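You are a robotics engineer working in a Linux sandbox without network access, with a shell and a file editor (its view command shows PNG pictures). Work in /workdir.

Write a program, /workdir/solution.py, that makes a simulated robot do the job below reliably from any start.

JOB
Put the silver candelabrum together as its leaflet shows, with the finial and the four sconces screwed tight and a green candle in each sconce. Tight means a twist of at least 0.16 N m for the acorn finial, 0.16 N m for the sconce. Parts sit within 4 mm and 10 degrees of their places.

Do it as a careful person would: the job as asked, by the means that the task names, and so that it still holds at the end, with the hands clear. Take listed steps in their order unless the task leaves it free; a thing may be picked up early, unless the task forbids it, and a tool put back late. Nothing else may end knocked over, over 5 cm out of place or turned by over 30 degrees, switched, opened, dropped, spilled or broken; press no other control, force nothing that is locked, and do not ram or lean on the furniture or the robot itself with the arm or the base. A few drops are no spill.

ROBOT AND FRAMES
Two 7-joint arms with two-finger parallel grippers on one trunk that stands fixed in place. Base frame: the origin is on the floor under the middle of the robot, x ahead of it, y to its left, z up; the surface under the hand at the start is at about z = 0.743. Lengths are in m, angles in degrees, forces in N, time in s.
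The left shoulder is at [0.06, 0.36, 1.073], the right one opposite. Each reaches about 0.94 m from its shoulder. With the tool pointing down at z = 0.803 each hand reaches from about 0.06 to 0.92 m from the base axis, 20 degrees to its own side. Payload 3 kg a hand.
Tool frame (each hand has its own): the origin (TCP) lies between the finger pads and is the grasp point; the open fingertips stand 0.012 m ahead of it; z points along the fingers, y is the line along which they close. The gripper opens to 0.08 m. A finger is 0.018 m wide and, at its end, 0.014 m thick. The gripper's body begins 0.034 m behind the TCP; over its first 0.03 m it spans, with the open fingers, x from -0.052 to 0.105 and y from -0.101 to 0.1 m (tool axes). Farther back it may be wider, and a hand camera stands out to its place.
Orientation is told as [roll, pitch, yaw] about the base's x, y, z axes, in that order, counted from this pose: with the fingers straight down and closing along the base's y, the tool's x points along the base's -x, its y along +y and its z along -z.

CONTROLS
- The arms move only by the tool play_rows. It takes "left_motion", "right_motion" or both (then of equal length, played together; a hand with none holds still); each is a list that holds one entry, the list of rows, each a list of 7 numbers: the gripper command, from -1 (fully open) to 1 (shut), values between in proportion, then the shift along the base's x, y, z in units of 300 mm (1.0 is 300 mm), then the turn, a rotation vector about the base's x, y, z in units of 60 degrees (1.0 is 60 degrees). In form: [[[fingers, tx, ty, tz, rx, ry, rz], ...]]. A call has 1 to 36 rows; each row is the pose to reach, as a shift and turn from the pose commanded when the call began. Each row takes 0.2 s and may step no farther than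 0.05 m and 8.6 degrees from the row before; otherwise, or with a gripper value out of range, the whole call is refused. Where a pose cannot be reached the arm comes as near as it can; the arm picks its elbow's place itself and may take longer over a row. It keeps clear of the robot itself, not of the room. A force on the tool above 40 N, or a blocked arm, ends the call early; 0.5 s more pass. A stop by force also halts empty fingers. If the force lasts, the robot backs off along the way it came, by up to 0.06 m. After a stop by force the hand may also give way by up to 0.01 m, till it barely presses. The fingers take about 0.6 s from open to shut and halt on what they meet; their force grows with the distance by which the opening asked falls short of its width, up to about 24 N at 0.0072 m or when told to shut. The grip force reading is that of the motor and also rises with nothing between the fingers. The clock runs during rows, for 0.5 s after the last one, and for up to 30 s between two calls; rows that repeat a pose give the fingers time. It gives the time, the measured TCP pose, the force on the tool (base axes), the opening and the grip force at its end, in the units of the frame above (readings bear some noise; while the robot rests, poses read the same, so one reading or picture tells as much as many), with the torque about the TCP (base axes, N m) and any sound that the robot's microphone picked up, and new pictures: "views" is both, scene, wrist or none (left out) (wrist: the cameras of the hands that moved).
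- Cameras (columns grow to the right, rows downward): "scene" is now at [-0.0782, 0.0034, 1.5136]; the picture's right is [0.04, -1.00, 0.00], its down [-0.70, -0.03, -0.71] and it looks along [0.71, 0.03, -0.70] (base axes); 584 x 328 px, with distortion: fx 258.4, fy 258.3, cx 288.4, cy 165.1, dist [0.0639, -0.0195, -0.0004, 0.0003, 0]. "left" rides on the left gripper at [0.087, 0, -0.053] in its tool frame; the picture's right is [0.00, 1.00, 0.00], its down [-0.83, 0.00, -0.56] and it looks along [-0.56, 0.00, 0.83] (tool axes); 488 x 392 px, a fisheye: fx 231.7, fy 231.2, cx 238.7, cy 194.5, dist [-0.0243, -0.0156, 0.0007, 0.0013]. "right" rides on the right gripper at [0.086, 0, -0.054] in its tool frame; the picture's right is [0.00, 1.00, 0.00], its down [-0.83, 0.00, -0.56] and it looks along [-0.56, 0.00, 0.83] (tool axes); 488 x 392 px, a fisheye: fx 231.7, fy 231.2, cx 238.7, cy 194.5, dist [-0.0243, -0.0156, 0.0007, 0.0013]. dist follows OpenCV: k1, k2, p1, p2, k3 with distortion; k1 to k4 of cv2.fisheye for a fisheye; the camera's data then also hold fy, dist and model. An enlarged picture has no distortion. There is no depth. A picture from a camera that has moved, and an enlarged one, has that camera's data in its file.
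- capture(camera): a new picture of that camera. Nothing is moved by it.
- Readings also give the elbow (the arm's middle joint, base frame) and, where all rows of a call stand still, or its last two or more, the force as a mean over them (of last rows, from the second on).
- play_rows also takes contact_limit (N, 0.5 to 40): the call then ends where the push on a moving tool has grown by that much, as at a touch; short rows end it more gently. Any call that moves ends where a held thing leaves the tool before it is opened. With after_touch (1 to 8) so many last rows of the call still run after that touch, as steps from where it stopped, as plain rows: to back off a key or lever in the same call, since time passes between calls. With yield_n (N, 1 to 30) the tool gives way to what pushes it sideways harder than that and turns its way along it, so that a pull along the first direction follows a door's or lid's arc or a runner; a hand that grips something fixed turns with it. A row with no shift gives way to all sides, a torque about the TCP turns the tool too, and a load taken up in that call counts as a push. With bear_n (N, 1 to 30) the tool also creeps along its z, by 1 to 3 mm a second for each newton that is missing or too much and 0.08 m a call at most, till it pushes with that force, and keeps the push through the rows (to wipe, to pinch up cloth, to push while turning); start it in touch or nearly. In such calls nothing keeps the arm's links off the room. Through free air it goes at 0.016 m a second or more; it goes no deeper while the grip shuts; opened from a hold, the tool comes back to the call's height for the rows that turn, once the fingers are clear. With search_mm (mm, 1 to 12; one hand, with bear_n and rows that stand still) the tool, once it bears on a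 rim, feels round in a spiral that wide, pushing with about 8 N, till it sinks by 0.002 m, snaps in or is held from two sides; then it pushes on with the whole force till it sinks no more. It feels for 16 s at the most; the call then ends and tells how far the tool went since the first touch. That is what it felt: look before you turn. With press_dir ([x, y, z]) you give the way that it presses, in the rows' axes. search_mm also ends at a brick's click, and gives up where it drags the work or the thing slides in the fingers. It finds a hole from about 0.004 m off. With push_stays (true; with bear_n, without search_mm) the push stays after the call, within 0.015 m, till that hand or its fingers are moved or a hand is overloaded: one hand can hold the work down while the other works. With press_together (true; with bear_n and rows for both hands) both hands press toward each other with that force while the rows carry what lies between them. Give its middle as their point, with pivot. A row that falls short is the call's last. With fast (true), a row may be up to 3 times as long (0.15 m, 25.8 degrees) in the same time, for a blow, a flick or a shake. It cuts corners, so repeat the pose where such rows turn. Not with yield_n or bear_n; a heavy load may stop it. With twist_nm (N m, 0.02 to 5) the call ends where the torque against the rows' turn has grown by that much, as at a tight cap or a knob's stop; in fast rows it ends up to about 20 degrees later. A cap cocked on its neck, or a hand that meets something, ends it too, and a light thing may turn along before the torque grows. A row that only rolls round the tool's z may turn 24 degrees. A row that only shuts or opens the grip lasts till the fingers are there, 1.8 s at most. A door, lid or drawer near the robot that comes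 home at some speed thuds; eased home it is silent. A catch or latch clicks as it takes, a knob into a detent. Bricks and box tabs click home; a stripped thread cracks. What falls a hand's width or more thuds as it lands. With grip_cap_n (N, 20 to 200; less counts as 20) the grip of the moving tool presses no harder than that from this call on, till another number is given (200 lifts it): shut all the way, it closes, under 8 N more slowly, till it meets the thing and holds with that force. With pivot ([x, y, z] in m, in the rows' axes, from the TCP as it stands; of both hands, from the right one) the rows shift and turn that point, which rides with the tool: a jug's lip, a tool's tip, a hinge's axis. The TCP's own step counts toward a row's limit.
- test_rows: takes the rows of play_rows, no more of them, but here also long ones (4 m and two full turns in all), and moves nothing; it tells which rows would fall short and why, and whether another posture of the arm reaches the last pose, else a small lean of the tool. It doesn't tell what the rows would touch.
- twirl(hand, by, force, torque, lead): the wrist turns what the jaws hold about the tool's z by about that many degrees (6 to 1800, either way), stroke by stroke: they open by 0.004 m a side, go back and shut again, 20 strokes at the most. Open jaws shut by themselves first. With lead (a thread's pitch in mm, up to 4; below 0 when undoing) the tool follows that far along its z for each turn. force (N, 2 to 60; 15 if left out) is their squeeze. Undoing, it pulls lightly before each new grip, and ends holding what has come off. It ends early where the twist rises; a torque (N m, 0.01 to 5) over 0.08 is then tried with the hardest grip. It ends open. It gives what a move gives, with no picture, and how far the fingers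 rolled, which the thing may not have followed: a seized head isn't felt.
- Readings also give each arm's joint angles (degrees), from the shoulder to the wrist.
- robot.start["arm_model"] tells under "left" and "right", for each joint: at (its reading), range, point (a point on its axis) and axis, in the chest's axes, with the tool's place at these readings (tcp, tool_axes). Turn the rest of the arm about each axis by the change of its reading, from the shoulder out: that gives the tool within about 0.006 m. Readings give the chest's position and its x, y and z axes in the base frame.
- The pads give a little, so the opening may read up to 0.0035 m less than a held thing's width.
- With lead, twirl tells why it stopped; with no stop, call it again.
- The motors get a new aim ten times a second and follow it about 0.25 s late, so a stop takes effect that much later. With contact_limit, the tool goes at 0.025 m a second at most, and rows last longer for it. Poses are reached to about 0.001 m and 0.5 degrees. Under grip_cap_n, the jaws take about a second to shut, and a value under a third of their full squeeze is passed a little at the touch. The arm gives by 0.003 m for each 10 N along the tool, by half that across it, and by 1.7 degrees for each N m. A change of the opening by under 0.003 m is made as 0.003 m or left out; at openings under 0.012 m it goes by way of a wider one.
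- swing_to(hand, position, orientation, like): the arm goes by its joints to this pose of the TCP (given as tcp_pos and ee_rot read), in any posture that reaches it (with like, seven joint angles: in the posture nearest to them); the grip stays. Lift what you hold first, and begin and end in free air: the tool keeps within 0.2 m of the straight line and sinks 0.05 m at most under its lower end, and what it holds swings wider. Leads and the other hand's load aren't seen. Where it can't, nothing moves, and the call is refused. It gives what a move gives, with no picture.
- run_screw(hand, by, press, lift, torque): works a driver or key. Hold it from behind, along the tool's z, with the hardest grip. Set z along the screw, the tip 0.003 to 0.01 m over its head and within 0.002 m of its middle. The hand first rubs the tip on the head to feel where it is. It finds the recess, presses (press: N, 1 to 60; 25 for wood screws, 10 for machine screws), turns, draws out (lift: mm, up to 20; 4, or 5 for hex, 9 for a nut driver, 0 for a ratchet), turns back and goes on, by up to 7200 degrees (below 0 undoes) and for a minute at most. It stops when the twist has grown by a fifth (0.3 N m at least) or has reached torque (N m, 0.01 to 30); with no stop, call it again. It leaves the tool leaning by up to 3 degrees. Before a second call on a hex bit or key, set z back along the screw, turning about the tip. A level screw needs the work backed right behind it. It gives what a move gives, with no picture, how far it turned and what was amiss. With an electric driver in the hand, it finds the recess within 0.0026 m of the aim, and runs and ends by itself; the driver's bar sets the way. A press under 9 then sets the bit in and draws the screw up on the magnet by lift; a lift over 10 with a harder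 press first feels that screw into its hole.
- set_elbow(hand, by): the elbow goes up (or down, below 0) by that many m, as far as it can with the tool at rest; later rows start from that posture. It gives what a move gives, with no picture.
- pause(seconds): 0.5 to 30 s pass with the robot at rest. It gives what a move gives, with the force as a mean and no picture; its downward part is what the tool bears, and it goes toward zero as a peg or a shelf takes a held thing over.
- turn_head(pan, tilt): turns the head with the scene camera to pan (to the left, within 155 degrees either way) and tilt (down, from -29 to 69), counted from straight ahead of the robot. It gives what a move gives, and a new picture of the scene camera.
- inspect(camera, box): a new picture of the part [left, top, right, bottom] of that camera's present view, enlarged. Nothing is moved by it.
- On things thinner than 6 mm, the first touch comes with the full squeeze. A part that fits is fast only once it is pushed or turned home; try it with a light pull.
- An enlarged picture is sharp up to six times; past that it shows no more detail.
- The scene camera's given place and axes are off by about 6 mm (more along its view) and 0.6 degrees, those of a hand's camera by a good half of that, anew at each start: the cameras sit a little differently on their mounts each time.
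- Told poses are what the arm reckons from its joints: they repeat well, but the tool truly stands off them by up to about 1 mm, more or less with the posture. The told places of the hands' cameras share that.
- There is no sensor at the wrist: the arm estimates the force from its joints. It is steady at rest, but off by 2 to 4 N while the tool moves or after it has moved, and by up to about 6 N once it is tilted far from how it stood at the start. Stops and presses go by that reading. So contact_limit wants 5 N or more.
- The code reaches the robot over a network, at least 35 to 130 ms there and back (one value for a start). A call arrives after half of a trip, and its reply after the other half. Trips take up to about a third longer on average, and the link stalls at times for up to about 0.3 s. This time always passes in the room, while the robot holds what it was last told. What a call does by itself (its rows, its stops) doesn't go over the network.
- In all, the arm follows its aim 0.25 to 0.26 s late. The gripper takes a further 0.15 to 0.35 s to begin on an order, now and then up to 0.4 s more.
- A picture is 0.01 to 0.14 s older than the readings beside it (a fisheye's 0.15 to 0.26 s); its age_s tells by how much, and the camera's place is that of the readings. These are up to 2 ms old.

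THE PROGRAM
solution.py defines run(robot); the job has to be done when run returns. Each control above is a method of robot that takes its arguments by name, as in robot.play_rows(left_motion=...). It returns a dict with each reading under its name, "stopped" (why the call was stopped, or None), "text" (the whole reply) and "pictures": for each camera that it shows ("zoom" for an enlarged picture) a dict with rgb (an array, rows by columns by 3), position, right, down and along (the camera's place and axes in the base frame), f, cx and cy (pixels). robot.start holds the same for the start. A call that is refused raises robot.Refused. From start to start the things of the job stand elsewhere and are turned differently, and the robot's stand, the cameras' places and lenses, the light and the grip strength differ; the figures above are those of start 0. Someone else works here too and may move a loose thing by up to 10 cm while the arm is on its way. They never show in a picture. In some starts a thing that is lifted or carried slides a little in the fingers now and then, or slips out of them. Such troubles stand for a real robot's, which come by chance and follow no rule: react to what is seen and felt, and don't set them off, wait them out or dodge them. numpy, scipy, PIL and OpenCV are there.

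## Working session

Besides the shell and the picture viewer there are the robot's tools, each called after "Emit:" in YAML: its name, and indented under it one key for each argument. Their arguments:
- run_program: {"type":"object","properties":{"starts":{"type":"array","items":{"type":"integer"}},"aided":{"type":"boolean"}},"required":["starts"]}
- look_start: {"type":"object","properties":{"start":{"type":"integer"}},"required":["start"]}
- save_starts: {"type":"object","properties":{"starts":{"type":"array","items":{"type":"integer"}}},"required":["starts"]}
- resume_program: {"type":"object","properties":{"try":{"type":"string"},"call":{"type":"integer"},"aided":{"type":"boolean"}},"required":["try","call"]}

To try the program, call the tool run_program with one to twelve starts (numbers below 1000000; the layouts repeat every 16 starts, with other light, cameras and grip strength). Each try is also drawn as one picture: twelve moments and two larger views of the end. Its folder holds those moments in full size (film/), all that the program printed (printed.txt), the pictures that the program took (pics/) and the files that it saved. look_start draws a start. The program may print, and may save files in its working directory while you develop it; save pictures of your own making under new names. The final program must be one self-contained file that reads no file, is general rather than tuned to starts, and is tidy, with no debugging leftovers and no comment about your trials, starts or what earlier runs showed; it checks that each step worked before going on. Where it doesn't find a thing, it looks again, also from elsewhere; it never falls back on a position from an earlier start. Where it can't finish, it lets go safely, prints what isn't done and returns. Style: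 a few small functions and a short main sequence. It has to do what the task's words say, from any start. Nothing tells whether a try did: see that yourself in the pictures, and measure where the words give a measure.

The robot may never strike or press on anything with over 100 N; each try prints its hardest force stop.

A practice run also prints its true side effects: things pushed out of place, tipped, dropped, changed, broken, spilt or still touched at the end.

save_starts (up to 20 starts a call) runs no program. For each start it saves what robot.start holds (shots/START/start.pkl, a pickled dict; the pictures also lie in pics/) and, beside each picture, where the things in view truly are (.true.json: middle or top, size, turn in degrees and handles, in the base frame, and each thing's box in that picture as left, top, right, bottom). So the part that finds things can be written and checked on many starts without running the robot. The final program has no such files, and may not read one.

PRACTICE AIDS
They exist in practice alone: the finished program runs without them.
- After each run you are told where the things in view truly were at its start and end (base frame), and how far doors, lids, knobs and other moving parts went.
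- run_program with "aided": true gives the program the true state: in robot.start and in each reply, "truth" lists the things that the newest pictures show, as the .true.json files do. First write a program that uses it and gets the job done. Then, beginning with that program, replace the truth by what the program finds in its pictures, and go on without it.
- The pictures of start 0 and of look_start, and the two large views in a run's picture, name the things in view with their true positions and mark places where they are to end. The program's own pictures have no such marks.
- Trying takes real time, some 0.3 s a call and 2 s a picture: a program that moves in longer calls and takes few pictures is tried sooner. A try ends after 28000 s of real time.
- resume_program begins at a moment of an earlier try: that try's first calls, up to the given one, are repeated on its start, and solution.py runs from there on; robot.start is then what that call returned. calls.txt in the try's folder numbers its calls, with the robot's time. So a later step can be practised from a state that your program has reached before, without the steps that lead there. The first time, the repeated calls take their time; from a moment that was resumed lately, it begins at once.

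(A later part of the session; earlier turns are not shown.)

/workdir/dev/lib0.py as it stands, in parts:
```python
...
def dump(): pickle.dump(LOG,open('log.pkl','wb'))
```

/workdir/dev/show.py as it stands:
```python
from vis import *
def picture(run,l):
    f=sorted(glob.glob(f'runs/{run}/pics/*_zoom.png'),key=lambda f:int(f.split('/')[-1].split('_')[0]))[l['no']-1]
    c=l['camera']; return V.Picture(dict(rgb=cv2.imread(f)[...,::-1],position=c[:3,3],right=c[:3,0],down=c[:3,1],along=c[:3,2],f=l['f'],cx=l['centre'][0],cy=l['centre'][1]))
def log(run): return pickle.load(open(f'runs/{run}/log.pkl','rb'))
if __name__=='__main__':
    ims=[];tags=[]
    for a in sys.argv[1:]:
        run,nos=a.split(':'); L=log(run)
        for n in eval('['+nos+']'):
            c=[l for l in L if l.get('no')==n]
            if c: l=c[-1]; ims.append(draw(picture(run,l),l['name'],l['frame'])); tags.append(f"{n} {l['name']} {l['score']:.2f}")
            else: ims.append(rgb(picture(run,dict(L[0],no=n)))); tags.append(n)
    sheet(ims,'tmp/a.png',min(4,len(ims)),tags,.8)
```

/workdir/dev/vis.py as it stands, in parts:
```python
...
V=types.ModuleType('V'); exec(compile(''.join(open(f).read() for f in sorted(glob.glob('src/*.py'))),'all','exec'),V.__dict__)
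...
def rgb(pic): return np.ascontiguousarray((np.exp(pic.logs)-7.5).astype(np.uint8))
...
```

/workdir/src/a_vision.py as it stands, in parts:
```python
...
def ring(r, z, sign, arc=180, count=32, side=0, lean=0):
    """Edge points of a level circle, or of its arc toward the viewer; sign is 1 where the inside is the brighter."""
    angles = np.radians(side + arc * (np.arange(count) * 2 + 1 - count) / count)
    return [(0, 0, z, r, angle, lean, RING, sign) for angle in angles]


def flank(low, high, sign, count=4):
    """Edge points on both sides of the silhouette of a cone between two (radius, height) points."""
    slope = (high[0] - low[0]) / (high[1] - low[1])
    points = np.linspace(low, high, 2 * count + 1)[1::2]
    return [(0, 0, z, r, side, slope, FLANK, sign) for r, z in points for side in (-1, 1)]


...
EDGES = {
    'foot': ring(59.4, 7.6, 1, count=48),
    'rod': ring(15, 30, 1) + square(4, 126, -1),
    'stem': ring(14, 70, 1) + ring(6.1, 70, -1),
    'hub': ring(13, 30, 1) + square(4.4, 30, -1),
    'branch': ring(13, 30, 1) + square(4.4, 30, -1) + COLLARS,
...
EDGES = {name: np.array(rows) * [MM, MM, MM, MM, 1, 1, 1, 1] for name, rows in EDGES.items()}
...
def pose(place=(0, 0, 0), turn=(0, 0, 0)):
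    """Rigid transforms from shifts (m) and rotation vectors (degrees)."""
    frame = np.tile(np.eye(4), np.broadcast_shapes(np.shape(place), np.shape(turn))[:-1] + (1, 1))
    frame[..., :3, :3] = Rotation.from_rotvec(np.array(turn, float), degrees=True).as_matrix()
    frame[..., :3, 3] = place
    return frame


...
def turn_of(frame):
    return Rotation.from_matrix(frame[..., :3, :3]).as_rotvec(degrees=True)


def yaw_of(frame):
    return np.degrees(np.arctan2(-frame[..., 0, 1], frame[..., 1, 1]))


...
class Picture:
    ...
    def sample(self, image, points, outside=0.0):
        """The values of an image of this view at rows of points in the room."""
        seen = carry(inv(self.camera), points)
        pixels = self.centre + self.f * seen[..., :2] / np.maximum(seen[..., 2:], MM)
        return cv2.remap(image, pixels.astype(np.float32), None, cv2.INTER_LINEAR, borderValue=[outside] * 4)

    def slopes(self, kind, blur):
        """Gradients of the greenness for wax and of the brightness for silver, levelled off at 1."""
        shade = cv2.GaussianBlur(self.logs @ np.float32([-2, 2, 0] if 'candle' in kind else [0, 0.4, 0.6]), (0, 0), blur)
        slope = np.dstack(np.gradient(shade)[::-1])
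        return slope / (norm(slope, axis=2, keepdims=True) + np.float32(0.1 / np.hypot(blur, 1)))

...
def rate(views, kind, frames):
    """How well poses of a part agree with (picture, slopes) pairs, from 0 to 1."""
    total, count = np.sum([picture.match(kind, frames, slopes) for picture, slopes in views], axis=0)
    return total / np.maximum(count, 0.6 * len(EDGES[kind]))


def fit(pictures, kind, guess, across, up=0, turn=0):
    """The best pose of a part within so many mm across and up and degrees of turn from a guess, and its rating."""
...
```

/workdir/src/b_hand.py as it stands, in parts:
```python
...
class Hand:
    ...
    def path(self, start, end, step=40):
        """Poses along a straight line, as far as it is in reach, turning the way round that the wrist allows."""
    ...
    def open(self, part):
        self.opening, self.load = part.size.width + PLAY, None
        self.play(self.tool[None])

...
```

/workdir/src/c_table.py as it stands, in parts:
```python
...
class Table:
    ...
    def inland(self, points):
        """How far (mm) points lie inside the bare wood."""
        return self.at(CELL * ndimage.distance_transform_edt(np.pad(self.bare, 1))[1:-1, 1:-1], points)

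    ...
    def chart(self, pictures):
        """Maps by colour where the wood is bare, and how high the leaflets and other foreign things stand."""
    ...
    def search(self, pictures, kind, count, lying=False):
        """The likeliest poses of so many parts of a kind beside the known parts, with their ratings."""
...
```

```bash
cd /workdir && grep -vE 'SURVEY|PICK|SPOT' runs/025_start5/trace.txt | awk 'NR>38' | cut -c1-200 | head -75
```

```text
[315 655s] INSERT pan [-0.2  0.7 -0.2] [1.0, -0.1, 0.6] w 46.3
[319 659s]   #45 pan 0.67 d [-0.1  0.3 -0.8] 0.0 err [-0.6 -0.6 -0.9] tilt 0
[325 673s]   #46 pan 0.82 d [-0.7  0.6  0.9] 0.0 err [-1.9  0.7  0.9] tilt 0
[346 716s]   #47 pan 0.83 d [ 0.6 -2.3  0. ] 0.0 err [ 0.3 -1.2 -0.1] tilt 0
[355 734s]   #48 stud 0.81 d [ 2.  -1.4  0. ] 0.0 
[359 743s] INSERT pan [-0.1 -0.4  0.3] [-1.3, -0.4, -1.5] w 46.8
[363 748s]   #49 pan 0.69 d [ 0.2 -0.4 -0.4] 0.0 err [-0.9 -0.8 -0.4] tilt 0
[367 755s]   #50 sconce 0.79 d [ 1.1 -0.2  0. ] 0.0 err [-0.3 -1.  -0.1] tilt 0
[373 766s]   STOP play_rows ng left the tool; the commanded pose is now the measured one [1.1, -1.0, 0.7] [-1.6, 0.7, -1.6]
[373 766s] MISHAP the sconce has slipped
[387 795s]   #55 sconce 0.08 d [ 3.1  2.5 -1.5] 0.0 err [  25.1 -324.5  139.4] tilt 0
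[389 797s]   #56 sconce 0.24 d [-0.9 -3.1  2. ] 0.0 err [  21.  -330.1  142.9] tilt 0
[393 805s]   #57 sconce 0.81 d [ 0.7 -0.9  0. ] 0.0 err [ 0.1 -1.1 -0.1] tilt 0
[402 824s]   #58 pan 0.58 d [-0.6 -3.6  0. ] 0.0 err [-0.7 -1.6 -0.1] tilt 0
[406 832s] INSERT sconce [ 0.4  0.1 -0.2] [1.6, 0.7, -1.4] w 29.5
[441 899s]   SHORT right [ 0.74  -0.429  0.996] [-1.7  2.8 -0.5] [-0. -0.  1.] [-11.6, 27.5, 7.2, 91.4, -3.6, 61.5, -1.2]
[441 899s] TIGHT sconce -29 [-0.6  0.2 85.7] -0.04/29.5 -0.01/30.0 0.06/29.5 -0.12/30.2 0.06/29.3 0.01/29.3 0.11/29.3 0.17/29.3 0.23/29.3 0.53/29.3
[445 906s]   #59 sconce 0.83 d [ 0.5 -0.5  0. ] 0.0 err [-1.2 -1.4 -0.1] tilt 0
[454 925s]   #60 pan 0.67 d [-3.9 -2.5  0. ] 0.0 err [-0.6 -1.  -0.1] tilt 0
[458 934s] INSERT sconce [-0.4  0.5  0.3] [1.7, -1.5, 1.8] w 29.8
[493 1000s] TIGHT sconce -28 [-0.4  0.1 84.6] 0.01/29.8 -0.07/30.0 -0.02/29.8 -0.05/30.0 -0.03/29.8 -0.01/29.5 -0.01/29.5 0.12/29.8 0.22/29.8 0.42/29.8
[497 1009s]   #61 sconce 0.69 d [ 1.6 -1.1  0. ] 0.0 err [ 0.3 -1.5 -0.1] tilt 0
[506 1027s]   #62 pan 0.67 d [1.2 5.4 0. ] 0.0 err [-0.9 -0.5 -0.1] tilt 0
[510 1036s]   STOP play_rows ose now lies on the row's line, as far along as the tool got [-0.3, -1.1, 0.0] [-0.3, -2.1, -1.2]
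[510 1036s]   SHORT right [ 0.571 -0.435  0.911] [ 0.2 -0.2  5.5] [ 0.3 -0.2 -0.1] [-11.1, 8.1, 2.7, 133.9, -1.1, 37.7, 1.4]
[511 1038s] INSERT sconce [-0.2 -0.2  0.4] [-5.8, 1.6, 3.2] w 30.2
[546 1104s] TIGHT sconce -29 [ 0.6  0.1 84.9] 0.01/30.2 0.03/29.3 0.02/30.2 0.05/29.3 0.01/30.2 0.01/30.2 0.02/30.2 0.15/30.2 0.23/30.2 0.41/30.2
[550 1109s]   #63 candle 0.76 d [ 1.6 -1.2  0. ] 0.0 err [-0.3 -1.4 -0.1] tilt 0
[569 1142s]   #64 candle 0.76 d [ 0.2 -1.6  0. ] 0.0 err [-0.9 -1.3 -0.1] tilt 0
[588 1174s]   #65 candle 0.76 d [ 1.8 -1.4  0. ] 0.0 err [-0.3 -1.8 -0.1] tilt 0
[607 1216s]   #66 sconce 0.47 d [ 3.3 -0.8  0. ] 0.0 err [ 0.1 -1.2 -0.1] tilt 0
[627 1254s]   #67 sconce 0.83 d [-0.8 -0.9  0. ] 0.0 err [-0.5 -1.  -0.1] tilt 0
[636 1271s]   #68 pan 0.72 d [ 8.9 -2.5  0. ] 0.0 err [-0.6 -0.9 -0.1] tilt 0
[640 1280s]   STOP play_rows ose now lies on the row's line, as far along as the tool got [-0.6, -0.4, 0.4] [-1.7, -2.0, -0.3]
[640 1280s]   SHORT right [ 0.654 -0.35   0.911] [0.5 0.2 4.9] [ 0.  -0.3  0.3] [4.7, 19.1, -3.8, 117.6, 1.4, 42.7, 2.1]
[641 1282s] MISHAP the sconce does not go on
[641 1282s] INSERT sconce [ 1.  -0.   4.9] [-4.0, -2.1, 2.7] w 29.3
[662 1329s]   #73 sconce 0.05 d [-3.2 -0.1 -0.1] 0.0 err [78.  85.8  2.8] tilt 0
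[664 1331s]   #74 sconce 0.23 d [ 0.6 -1.7  2. ] 0.0 err [81.8 84.2  4.9] tilt 0
[668 1338s]   #75 sconce 0.81 d [ 0.6 -1.1  0. ] 0.0 err [-0.6 -1.7 -0.1] tilt 0
[677 1354s]   #76 pan 0.67 d [ 1.8 -2.2  0. ] 0.0 err [-0.1 -1.3 -0.1] tilt 0
[681 1364s] INSERT sconce [ 0.2  1.2 -0. ] [0.1, 3.5, 3.0] w 30.0
[713 1425s]   SHORT right [ 0.655 -0.347  0.995] [-1.1 -3.1  0.8] [-0.5 -0.2  1. ] [0.3, 12.0, 0.5, 114.5, 0.5, 53.0, 0.6]
[713 1425s] TIGHT sconce -22 [-0.5 -1.4 85.3] -0.03/30.0 -0.01/29.3 -0.02/30.0 -0.02/29.3 0.02/30.2 0.03/30.2 0.07/30.2 0.19/30.2 0.40/30.2
[717 1431s]   #77 candle 0.71 d [-1.5 -1.7  0. ] 0.0 err [-2.8 -4.1  4.9] tilt 0
[727 1451s]   #78 sconce 0.81 d [ 0.3 -2.9  0. ] 0.0 err [-0.6 -1.  -0.1] tilt 0
[731 1459s]   STOP play_rows ose now lies on the row's line, as far along as the tool got [-0.4, -0.8, 0.5] [-1.8, -1.7, 2.7]
[731 1459s]   SHORT right [ 0.74  -0.433  0.971] [-0.5 -0.3 26.4] [0.1 0.3 0.2] [-5.1, 27.6, -1.4, 90.6, 0.8, 62.1, -1.0]
[732 1461s] MISHAP the candle does not go on
[732 1461s] INSERT candle [-0.9 -0.1 25.9] [-2.9, -1.2, 3.2] w 19.4
[740 1482s]   STOP play_rows ose now lies on the row's line, as far along as the tool got [0.4, -0.1, 1.0] [-1.0, -2.7, 1.3]
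[740 1482s]   SHORT right [ 0.616 -0.682  0.817] [1.2 0.  4.8] [-0.2 -0.   0.1] [-21.5, 36.5, -9.1, 105.5, 9.3, 38.8, -7.8]
[755 1509s]   #83 candle 0.23 d [-0.8  2.9  0.9] 0.0 err [  97.1 -244.   149.8] tilt 0
[757 1511s]   #84 candle 0.25 d [-0.2 -2.7  1.4] 0.0 err [  97.7 -249.6  150.3] tilt 0
[761 1516s]   #85 candle 0.71 d [-0.3 -1.3  0. ] 0.0 err [-0.9 -1.1 -0.1] tilt 0
[770 1532s]   #86 sconce 0.81 d [-0.2 -4.6  0. ] 0.0 err [-0.3 -1.5 -0.1] tilt 0
[774 1542s] INSERT candle [-0.5  0.7  0.4] [-3.5, 0.2, 2.7] w 19.4
[778 1547s]   #87 candle 0.74 d [ 1.2  0.4 -2. ] 0.0 err [ 0.9 -1.1 -2.1] tilt 0
[782 1552s]   #88 candle 0.66 d [-2.5 -1.8  0. ] 0.0 err [-4.6  1.9  4.9] tilt 0
[791 1568s]   #89 sconce 0.82 d [-3.9 -0.5  0. ] 0.0 err [-0.9 -0.4 -0.1] tilt 0
[795 1579s]   STOP play_rows ose now lies on the row's line, as far along as the tool got [0.0, -0.4, 0.0] [0.4, -0.6, 2.1]
[795 1579s]   SHORT right [ 0.655 -0.517  0.972] [-0.1  0.1 26.7] [ 0.4 -0.1  0.3] [-12.2, 15.4, -2.7, 109.5, 0.4, 54.6, -1.6]
[796 1582s] MISHAP the candle does not go on
[796 1582s] INSERT candle [-0.2 -0.3 26.7] [0.7, -0.6, 2.0] w 19.4
[804 1602s]   STOP play_rows ose now lies on the row's line, as far along as the tool got [-0.5, -0.6, -0.4] [0.1, -1.6, 3.6]
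[804 1602s]   SHORT right [ 0.752 -0.652  0.818] [0.4 0.1 4.7] [ 0.  -0.2  0.3] [-19.4, 54.1, -4.8, 72.8, 4.9, 52.6, -3.9]
[819 1629s]   #94 candle 0.29 d [ 1.3  0.8 -2. ] 0.0 err [-82.  -83.7  -2. ] tilt 0
[821 1631s]   #95 candle 0.21 d [-1.2 -0.7  0.6] 0.0 err [-84.6 -85.3   0.5] tilt 0
[825 1636s]   #96 candle 0.77 d [ 0.3 -2.   0. ] 0.0 err [-2.  -0.3 -0.1] tilt 0
[834 1651s]   #97 sconce 0.84 d [-2.7 -0.6  0. ] 0.0 err [-1.  -0.1 -0.1] tilt 0
[838 1664s] INSERT candle [-0.   0.1 -0. ] [-0.6, -0.5, 1.4] w 19.7
[842 1669s]   #98 candle 0.75 d [ 1.9 -0.5 -2. ] 0.0 err [ 0.9 -1.6 -2.1] tilt 0
[846 1676s]   #99 candle 0.64 d [-2.6 -2.5  0. ] 0.0 err [-3.9 -2.8  4.9] tilt 0
[856 1694s]   #100 sconce 0.83 d [-0.6  1.1  0. ] 0.0 err [-0.4 -1.  -0.1] tilt 0
[860 1705s]   STOP play_rows ose now lies on the row's line, as far along as the tool got [-0.5, -0.2, 0.0] [-1.5, -0.9, 0.7]
```

```bash
cd /workdir && for s in 0 2 5 6; do echo == $s; grep -E 'PICK|MISHAP|STOP.*left the|HELD|HEARD' runs/016_start$s/trace.txt | head -12| cut -c1-110; done; echo; grep -E 'PICK|MISHAP|STOP.*left the|HELD|HEARD' runs/025_start5/trace.txt | head -24| cut -c1-90; grep -E '^(3[5-9]|40) ' runs/025_start5/joints.txt
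```

```text
== 0
[28 56s] PICK right foot [0.713 0.133 0.857] y-180 t10
[40 81s]   #15 HELD foot err [1.1 0.2 1.3] tilt 0 w 10.9
[49 98s] PICK right stem [0.649 0.26  0.79 ] y179 t35
[58 113s]   STOP play_rows ng left the tool; the commanded pose is now the measured one [-0.6, 0.6, 1.2] [0.8,
[58 113s] MISHAP the stem is not held
[73 156s] MISHAP the stem is not seen where it is expected
[88 196s] MISHAP the stem is not seen where it is expected
== 2
[27 57s] PICK right foot [0.76  0.095 0.849] y177 t20
[40 86s]   #15 HELD foot err [-0.1  0.2  1. ] tilt 0 w 8.0
[49 104s] PICK right stem [0.636 0.208 0.782] y-180 t35
[55 117s] MISHAP the stem is not held
[56 119s]   STOP play_rows ng left the tool; the commanded pose is now the measured one [1.5, 2.2, 0.2] [-0.4,
[56 119s] MISHAP the stem is not held
[70 162s] MISHAP the stem is not seen where it is expected
== 5
[28 56s] PICK right foot [0.782 0.104 0.856] y177 t28
[36 69s]   STOP play_rows ng left the tool; the commanded pose is now the measured one [0.8, -0.2, -1.6] [-0.9
[36 69s] MISHAP the foot is not held
[48 106s] PICK right foot [0.78  0.104 0.856] y177 t20
[61 132s]   #21 HELD foot err [-0.5 -0.3 -0.1] tilt 0 w 11.0
[70 149s] PICK right stem [0.623 0.202 0.789] y-180 t35
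[78 162s]   STOP play_rows ng left the tool; the commanded pose is now the measured one [0.3, -1.2, 0.2] [-0.3
[78 162s] MISHAP the stem is not held
[79 164s] MISHAP the stem is not held
[94 208s] MISHAP the stem is not seen where it is expected
== 6
[28 62s] PICK right foot [ 0.541 -0.497  0.844] y1 t0
[41 91s]   #15 HELD foot err [-0.1  0.6  1.8] tilt 0 w 8.2
[50 108s] PICK right stem [ 0.632 -0.359  0.777] y15 t35
[62 131s]   #20 HELD stem err [-0.2  0.1  0.7] tilt 0 w 36.3
[76 166s] PICK right branch [ 0.75  -0.431  0.759] y-29 t0
[84 180s]   STOP play_rows ng left the tool; the commanded pose is now the measured one [0.6, 0.5, -0.2] [1.3,
[84 180s] MISHAP the branch is not held
[97 215s] PICK right branch [ 0.754 -0.419  0.759] y-33 t0
[105 229s]   STOP play_rows ng left the tool; the commanded pose is now the measured one [1.6, -0.4, -1.1] [2.
[105 229s]   HEARD thud
[105 229s] MISHAP the branch is not held
[106 231s] MISHAP the branch is not held

[29 59s] PICK right foot [0.782 0.104 0.855] y177 t28
[36 72s]   STOP play_rows ng left the tool; the commanded pose is now the measured one [-0
[36 72s] MISHAP the foot has slipped
[51 115s] PICK right foot [0.782 0.106 0.855] y177 t28
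[71 158s] PICK right stem [0.623 0.201 0.816] y0 t0
[79 173s]   STOP play_rows ng left the tool; the commanded pose is now the measured one [-
[79 173s]   HEARD thud
[79 173s] MISHAP the stem has slipped
[98 220s] PICK right stem [0.635 0.131 0.816] y-3 t0
[122 274s] PICK left branch [0.784 0.297 0.77 ] y15 t0
[142 316s] PICK right branch [0.611 0.141 0.77 ] y-16 t0
[165 363s] PICK left finial [0.676 0.252 0.755] y2 t0
[185 402s] PICK right finial [0.574 0.141 0.755] y-2 t0
[254 539s] PICK right pan [0.646 0.067 0.755] y-21 t0
[277 582s] PICK right pan [ 0.722 -0.015  0.755] y-80 t0
[300 625s] PICK right pan [ 0.639 -0.086  0.755] y-55 t0
[325 673s] PICK left pan [ 0.831 -0.031  0.758] y177 t35
[346 716s] PICK right pan [0.699 0.01  0.755] y21 t0
[367 755s] PICK right sconce [ 0.573 -0.01   0.77 ] y3 t0
[373 766s]   STOP play_rows ng left the tool; the commanded pose is now the measured one [
[373 766s] MISHAP the sconce has slipped
[393 805s] PICK right sconce [ 0.574 -0.004  0.77 ] y-5 t0
[445 906s] PICK right sconce [ 0.716 -0.097  0.77 ] y-89 t0
[497 1009s] PICK right sconce [ 0.814 -0.102  0.77 ] y56 t0
35 play_ r [0.782 0.104 0.879] [   0   28 -150] [  19   63   22   61  -32   32 -162] [0.1, -1.1, -10.2] 0.0108
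36 play_ r [0.782 0.104 0.964] [   0   28 -150] [  18   56   25   62  -31   39 -163] [-1.4, -2.1, 0.5] 0.0
37 pause r [0.782 0.104 0.964] [   0   28 -150] [  18   56   25   62  -31   39 -163] [-1.9, -2.0, -0.9] 0.0
38 play_ r [0.782 0.104 0.964] [   0   28 -150] [  18   56   25   62  -31   39 -163] [-2.0, -2.1, -0.8] 0.0259
39 play_ r [ 0.702 -0.301  1.058] [ 0  9 53] [ 11  21  -5  90  -5  74 -45] [-1.7, 0.3, -1.3] 0.0259
40 play_ r [ 0.666 -0.483  1.1  ] [  0   0 -17] [  4  12 -17 100   4  69   3] [-0.3, 0.1, -0.3] 0.0259
```

```bash
cd /workdir && cat > tmp/q.py <<'E'
import sys; sys.path[:0]=['dev']
from show import *
from scipy.optimize import minimize
D=[]
for run in ['025_start5','021_start1']:
    for l in log(run):
        if l['name']=='candle' and l['score']>.6:
            c=l['frame'][:3,3]; t=min([t for t in l['truth'] if t['name'].endswith('candle')],key=lambda t:np.linalg.norm(t['centre'][:2]-c[:2]))
            D.append((picture(run,l),pose(np.add(t['centre'],[-.0005,-.001,-.05+(.0004 if '021' in run else -.0001)]))))
print(len(D))
for z0,z1,r1 in [(92,100,4),(90,98,4),(89,97,4),(88,96,4),(88,98,3),(90,100,2.5),(88,100,2)]:
    V.EDGES['candle']=np.array(V.flank((10, 35), (10, z0), 1, 8) + V.flank((10, z0), (r1, z1), 1, 6) + V.ring(10, z0, 1, 80, 10, 180))*[1e-3,1e-3,1e-3,1e-3,1,1,1,1]
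    R=[V.fit([p],'candle',g,4) for p,g in D[::2]]
    E=np.array([(p.camera[:3,:3].T@(f-g)[:3,3])[[0,2]]*1e3 for (p,g),(f,s) in zip(D[::2],R)])
    R2=[V.fit([p],'candle',g,8,8) for p,g in D[::2]]
    Z=np.array([(f-g)[2,3]*1e3 for (p,g),(f,s) in zip(D[::2],R2)])
    print(z0,z1,r1,np.mean([s for f,s in R]).round(3),E.mean(0).round(2),E.std(0).round(2),Z.mean().round(1),Z.std().round(1))
E
python3 tmp/q.py; cat > tmp/q2.py <<'E'
import sys; sys.path[:0]=['dev']
from show import *
for a in ['025_start5:4','025_start5:6','025_start5:9','021_start1:2','020_start8:-1','025_start4:0','025_start6:0']:
    run,i=a.split(':'); L=log(run); c=[l for l in L if l['name']=='chart'][int(i)]
    P=[picture(run,p) for p in c['pics']]; T=V.Table(V.yaw_of(c['axes'])); T.level=c['level']; T.chart(P); print(a,end=' ')
    for f,s in T.search(P,'candle',4):
        f[2,3]=T.level+.0025
        g,s=V.fit(P,'candle',f,6,8); print(g[:2,3].round(2),f'{(g[2,3]-T.level)*1e3:.1f} {s:.2f} in {T.inland(g[None,:3,3])[0]:.0f}',end=' | ')
    print()
E
python3 tmp/q2.py; python3 dev/show.py 025_start6:16,17,18,25
```

```text
27
92 100 4 0.73 [-0.28 -0.14] [0.46 0.16] -5.8 1.1
90 98 4 0.757 [-0.31  0.69] [0.49 0.21] -3.8 1.3
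89 97 4 0.766 [-0.33  1.1 ] [0.5  0.24] -2.8 1.1
88 96 4 0.772 [-0.34  1.52] [0.52 0.29] -1.8 1.2
88 98 3 0.776 [-0.33  1.4 ] [0.52 0.26] -2.0 1.3
90 100 2.5 0.75 [-0.3   0.65] [0.48 0.25] -3.8 1.0
88 100 2 0.765 [-0.31  1.32] [0.52 0.25] -2.2 1.3
025_start5:4 [0.58 0.17] -1.1 0.80 in 0 | [ 0.64 -0.18] 2.4 0.77 in 0 | [0.66 0.04] -1.7 0.81 in 0 | [0.58 0.07] -1.5 0.80 in 0 | 
025_start5:6 [ 0.76 -0.65] -5.3 0.83 in 84 | [0.58 0.07] -1.7 0.80 in 0 | [0.66 0.05] -1.3 0.81 in 0 | [ 0.75 -0.64] 10.5 0.80 in 96 | 
025_start5:9 [ 0.64 -0.69] -5.5 0.82 in 57 | [ 0.68 -0.08] -2.6 0.81 in 0 | [ 0.74 -0.6 ] 7.9 0.59 in 62 | [ 0.75 -0.59] 7.0 0.58 in 70 | 
021_start1:2 [ 0.77 -0.17] 3.8 0.81 in 0 | [ 0.79 -0.1 ] -1.6 0.83 in 0 | [ 0.71 -0.17] 5.0 0.77 in 0 | [ 0.66 -0.18] 3.6 0.77 in 0 | 
020_start8:-1 [ 0.55 -0.79] -4.2 0.81 in 6 | [ 0.58 -0.23] 3.4 0.73 in 0 | [ 0.78 -0.33] -1.6 0.81 in 0 | [ 0.64 -0.24] 2.8 0.72 in 0 | 
025_start4:0 [ 0.75 -0.3 ] 4.4 0.80 in 0 | [ 0.57 -0.26] 2.5 0.77 in 0 | [ 0.69 -0.28] 3.7 0.76 in 0 | [ 0.63 -0.27] 3.8 0.74 in 0 | 
025_start6:0 [ 0.41 -0.76] 3.0 0.79 in 0 | [ 0.37 -0.71] 2.4 0.77 in 0 | [ 0.33 -0.66] 2.9 0.76 in 0 | [ 0.3  -0.62] 2.9 0.75 in 0 | 
```

View /workdir/tmp/a.png

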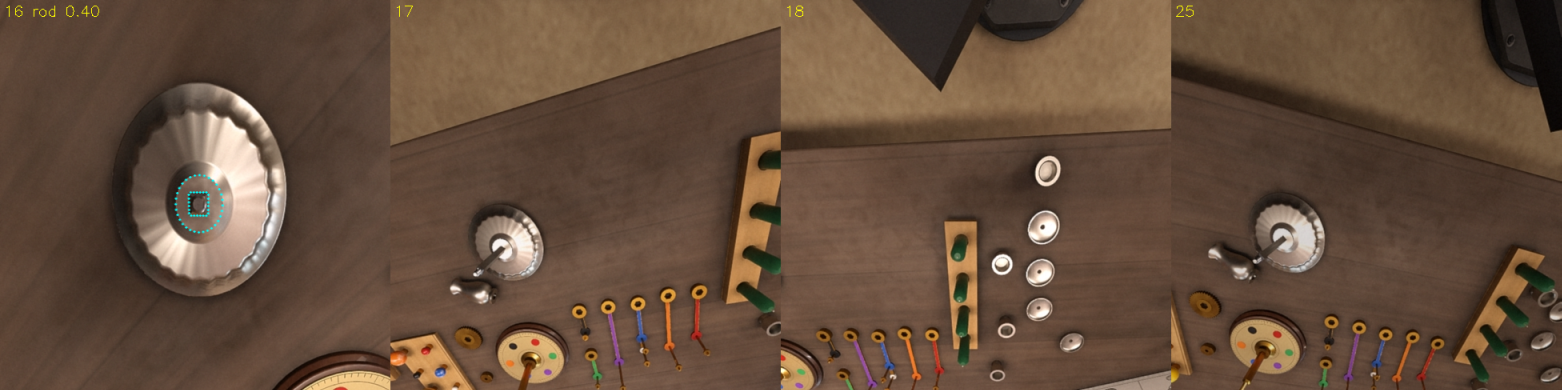

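```bash
cd /workdir && cat dev/t7.py; cat > tmp/q2.py <<'E'
import sys; sys.path[:0]=['dev']
from show import *
ims=[]
for a,true in [('025_start6:1',(.026,-.893)),('025_start6:2',(.026,-.893)),('025_start5:6',(.656,-.432)),('021_start3:2',(.606,-.528)),('021_start1:2',(.65,-.444))]:
    run,i=a.split(':'); L=log(run); c=[l for l in L if l['name']=='chart'][int(i)]
    P=[picture(run,p) for p in c['pics']]; T=V.Table(V.yaw_of(c['axes'])); T.level=c['level']; T.chart(P); print(a,V.yaw_of(c['axes']).round(),end=' ')
    for f,s in T.search(P,'foot',3): print(f[:2,3].round(3),round(s,2),end=' | ')
    f,s=V.fit(P,'foot',pose([*true,T.level]),5); print('true',round(s,2),T.inland(f[None,:3,3]),[V.rate([(p,p.slopes('foot',1))],'foot',f[None]).round(2) for p in P])
    im=P[0].sample(rgb(P[0]),T.grid+[0,0,T.level]); im[~T.bare,2]=200; ims.append(im)
    for f,s in T.search(P,'stem',2,True): print('   L',f[:2,3].round(3),round(s,2),T.inland(f[None,:3,3]))
cv2.imwrite('tmp/a.png',np.vstack([np.hstack(ims[:3]),np.hstack(ims[2:])])[...,::-1])
E
python3 tmp/q2.py
```

```text
from show import *
ims=[]
for a in sys.argv[1:]:
    run,i=a.split(':'); c=[l for l in log(run) if l['name']=='chart'][int(i)]
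    P=[picture(run,p) for p in c['pics']]; T=V.Table(V.yaw_of(c['axes'])); T.level=c['level']; T.chart(P)
    G=T.grid+T.level*V.UP; S=np.array([p.sample(rgb(p).astype(np.float32),G,np.nan) for p in P]); d=np.array([np.linalg.norm(G-p.camera[:3,3],axis=2) for p in P]); d[np.isnan(S[...,0])]=9
    im=np.nan_to_num(np.take_along_axis(S,d.argmin(0)[None,...,None],0)[0]).astype(np.uint8); im=cv2.resize(im,None,fx=2.5,fy=2.5,interpolation=cv2.INTER_CUBIC)
    cv2.drawContours(im,cv2.findContours(cv2.resize(T.bare.astype(np.uint8),im.shape[1::-1]),cv2.RETR_LIST,cv2.CHAIN_APPROX_NONE)[0],-1,(0,255,0),1)
    px=lambda f:tuple((((f[:3,3]-T.grid[0,0])@T.axes[:3,:2])/.003*2.5).astype(int)[::-1].tolist())
    for k in ('foot', 'pan', 'sconce', 'stem','branch', 'candle'): T.parts+=[V.Part(k,f) for f,s in T.search(P,k,V.KINDS[k].count) if s>.45]
    for f,s in T.search(P,'finial',4): cv2.circle(im,px(f),12,(255,0,255),1); cv2.putText(im,f'{s:.2f}',px(f),0,.5,(255,255,0),1)
    ims.append(im)
cv2.imwrite('tmp/a.png',np.vstack(ims)[...,::-1])
025_start6:1 -40.0 [ 0.814 -0.475] 0.37 | [ 0.028 -0.892] 0.32 | [ 0.018 -1.032] 0.25 | true 0.32 [126.60568708] [array([0.32]), array([0.]), array([0.]), array([0.])]
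   L [ 0.765 -0.651] 0.42 [12.]
   L [ 0.727 -0.71 ] 0.41 [9.48683298]
025_start6:2 -40.0 [ 0.026 -0.892] 0.41 | [ 0.813 -0.476] 0.36 | [ 0.227 -1.134] 0.24 | true 0.41 [124.45481108] [array([0.41]), array([0.]), array([0.]), array([0.])]
   L [ 0.824 -0.557] 0.38 [4.24264069]
   L [ 0.778 -0.627] 0.38 [9.]
025_start5:6 5.0 [ 0.656 -0.432] 0.43 | [ 0.943 -0.667] 0.26 | [ 0.809 -0.629] 0.23 | true 0.43 [101.20276676] [array([0.45]), array([0.39]), array([0.]), array([0.])]
   L [ 0.72  -0.524] 0.41 [24.]
   L [ 0.697 -0.588] 0.35 [42.42640687]
021_start3:2 -5.0 [ 0.607 -0.527] 0.57 | [ 1.    -0.071] 0.26 | [ 0.964 -0.303] 0.24 | true 0.57 [132.54433221] [array([0.68]), array([0.47]), array([0.]), array([0.])]
   L [ 0.945 -0.07 ] 0.4 [15.]
   L [ 0.941 -0.093] 0.36 [12.]
021_start1:2 3.0 [ 0.65  -0.445] 0.37 | [ 0.991 -0.187] 0.26 | [ 0.944 -0.71 ] 0.25 | true 0.37 [94.86832981] [array([0.5]), array([0.24]), array([0.]), array([0.])]
   L [ 0.727 -0.504] 0.42 [49.2036584]
   L [ 0.945 -0.116] 0.41 [9.]
```

View /workdir/tmp/a.png

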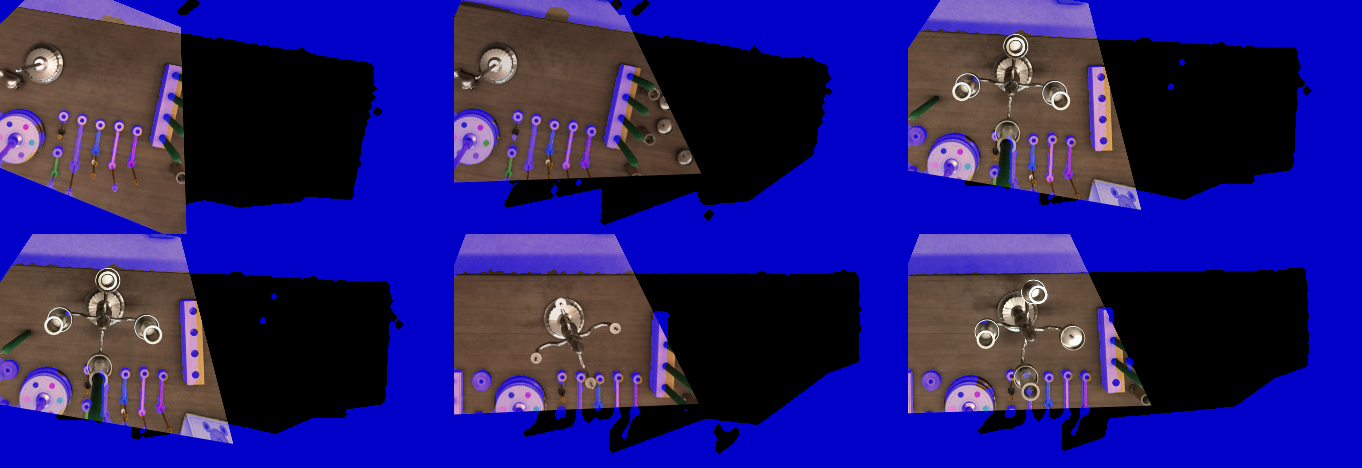

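```bash
cd /workdir && cat > tmp/q.py <<'E'
import sys; sys.path[:0]=['dev']
from show import *
D={'far':[],'near':[],'rod':[]}
for run in ['025_start0','025_start2','025_start3','025_start4','025_start5','025_start6','021_start1','020_start7','020_start8','020_start9']:
    L=log(run); tr=None; n=0
    for i,l in enumerate(L):
        if l['name'] in('foot','rod') and l['score']>.3 and l.get('by')!='HELD':
            t=[t for t in l['truth'] if t['name'].endswith('foot')]
            if t: D['near' if l['name']=='foot' else 'rod'].append((run,l,pose([*l['frame'][:2,3],t[0]['foot_top_z'][0]],V.turn_of(l['frame']))))
        if l['name']=='chart' and n<2:
            n+=1; t=[t for m in L[i:] for t in m.get('truth') or [] if t['name'].endswith('foot')]
            if t:
                for p in l['pics']:
                    if np.linalg.norm(p['camera'][:2,3]-t[0]['centre'][:2])<.36: D['far'].append((run,p,pose([*t[0]['centre'][:2],t[0]['foot_top_z'][0]])))
pickle.dump(D,open('tmp/foot.pkl','wb'))
R=np.arange(10,63,1.); Z=np.arange(0,33,2.); ims=[]
for k,d in D.items():
    S=np.zeros((len(d),len(Z),len(R)))
    for n,(run,l,f) in enumerate(d):
        p=picture(run,l); v=[(p,p.slopes('foot',1.2))]
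        for j,r in enumerate(R):
            V.EDGES['x']=np.array(V.ring(r,0,1,count=48))*[1e-3,1e-3,1e-3,1e-3,1,1,1,1]
            S[n,:,j]=V.rate(v,'x',pose(np.outer(Z*1e-3,V.UP))@f)
    M=S.mean(0); print(k,len(d))
    from scipy import ndimage
    for i,j in np.argwhere((abs(M)==ndimage.maximum_filter(abs(M),5))&(abs(M)>.15)): print('  r',R[j],'z',Z[i],M[i,j].round(2),np.percentile(S[:,i,j],[0,10,90,100]).round(2))
E
python3 tmp/q.py
```

```text
far 38
  r 60.0 z 8.0 0.59 [0.08 0.22 0.78 0.79]
  r 52.0 z 12.0 -0.25 [-0.5  -0.46 -0.    0.03]
  r 46.0 z 16.0 0.45 [-0.01  0.17  0.63  0.66]
  r 10.0 z 32.0 -0.24 [-0.46 -0.4  -0.05  0.  ]
  r 16.0 z 32.0 0.23 [-0.3  -0.1   0.52  0.59]
near 21
  r 59.0 z 8.0 0.57 [0.43 0.49 0.69 0.72]
  r 54.0 z 10.0 -0.16 [-0.32 -0.27 -0.11 -0.1 ]
  r 46.0 z 16.0 0.52 [0.41 0.42 0.58 0.63]
  r 22.0 z 24.0 -0.37 [-0.51 -0.48 -0.22 -0.17]
  r 15.0 z 32.0 0.4 [0.21 0.28 0.53 0.62]
rod 3
  r 10.0 z 0.0 -0.2 [-0.26 -0.26 -0.13 -0.11]
  r 17.0 z 0.0 0.51 [0.22 0.29 0.7  0.72]
  r 24.0 z 0.0 -0.53 [-0.56 -0.55 -0.5  -0.49]
  r 49.0 z 0.0 0.55 [0.52 0.52 0.59 0.6 ]
  r 60.0 z 4.0 0.51 [0.45 0.47 0.54 0.54]
  r 48.0 z 6.0 0.55 [0.52 0.52 0.59 0.6 ]
  r 16.0 z 12.0 0.53 [0.22 0.3  0.73 0.76]
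  r 23.0 z 12.0 -0.53 [-0.56 -0.55 -0.5  -0.5 ]
  r 47.0 z 12.0 0.55 [0.52 0.52 0.59 0.6 ]
  r 58.0 z 14.0 0.51 [0.46 0.48 0.53 0.53]
  r 46.0 z 18.0 0.55 [0.52 0.52 0.58 0.6 ]
  r 22.0 z 24.0 -0.53 [-0.55 -0.55 -0.5  -0.49]
  r 45.0 z 24.0 0.54 [0.52 0.52 0.58 0.59]
  r 56.0 z 24.0 0.5 [0.47 0.48 0.52 0.52]
  r 15.0 z 30.0 0.53 [0.22 0.3  0.73 0.76]
  r 44.0 z 30.0 0.54 [0.51 0.51 0.57 0.58]
  r 55.0 z 30.0 0.49 [0.45 0.46 0.52 0.53]
```

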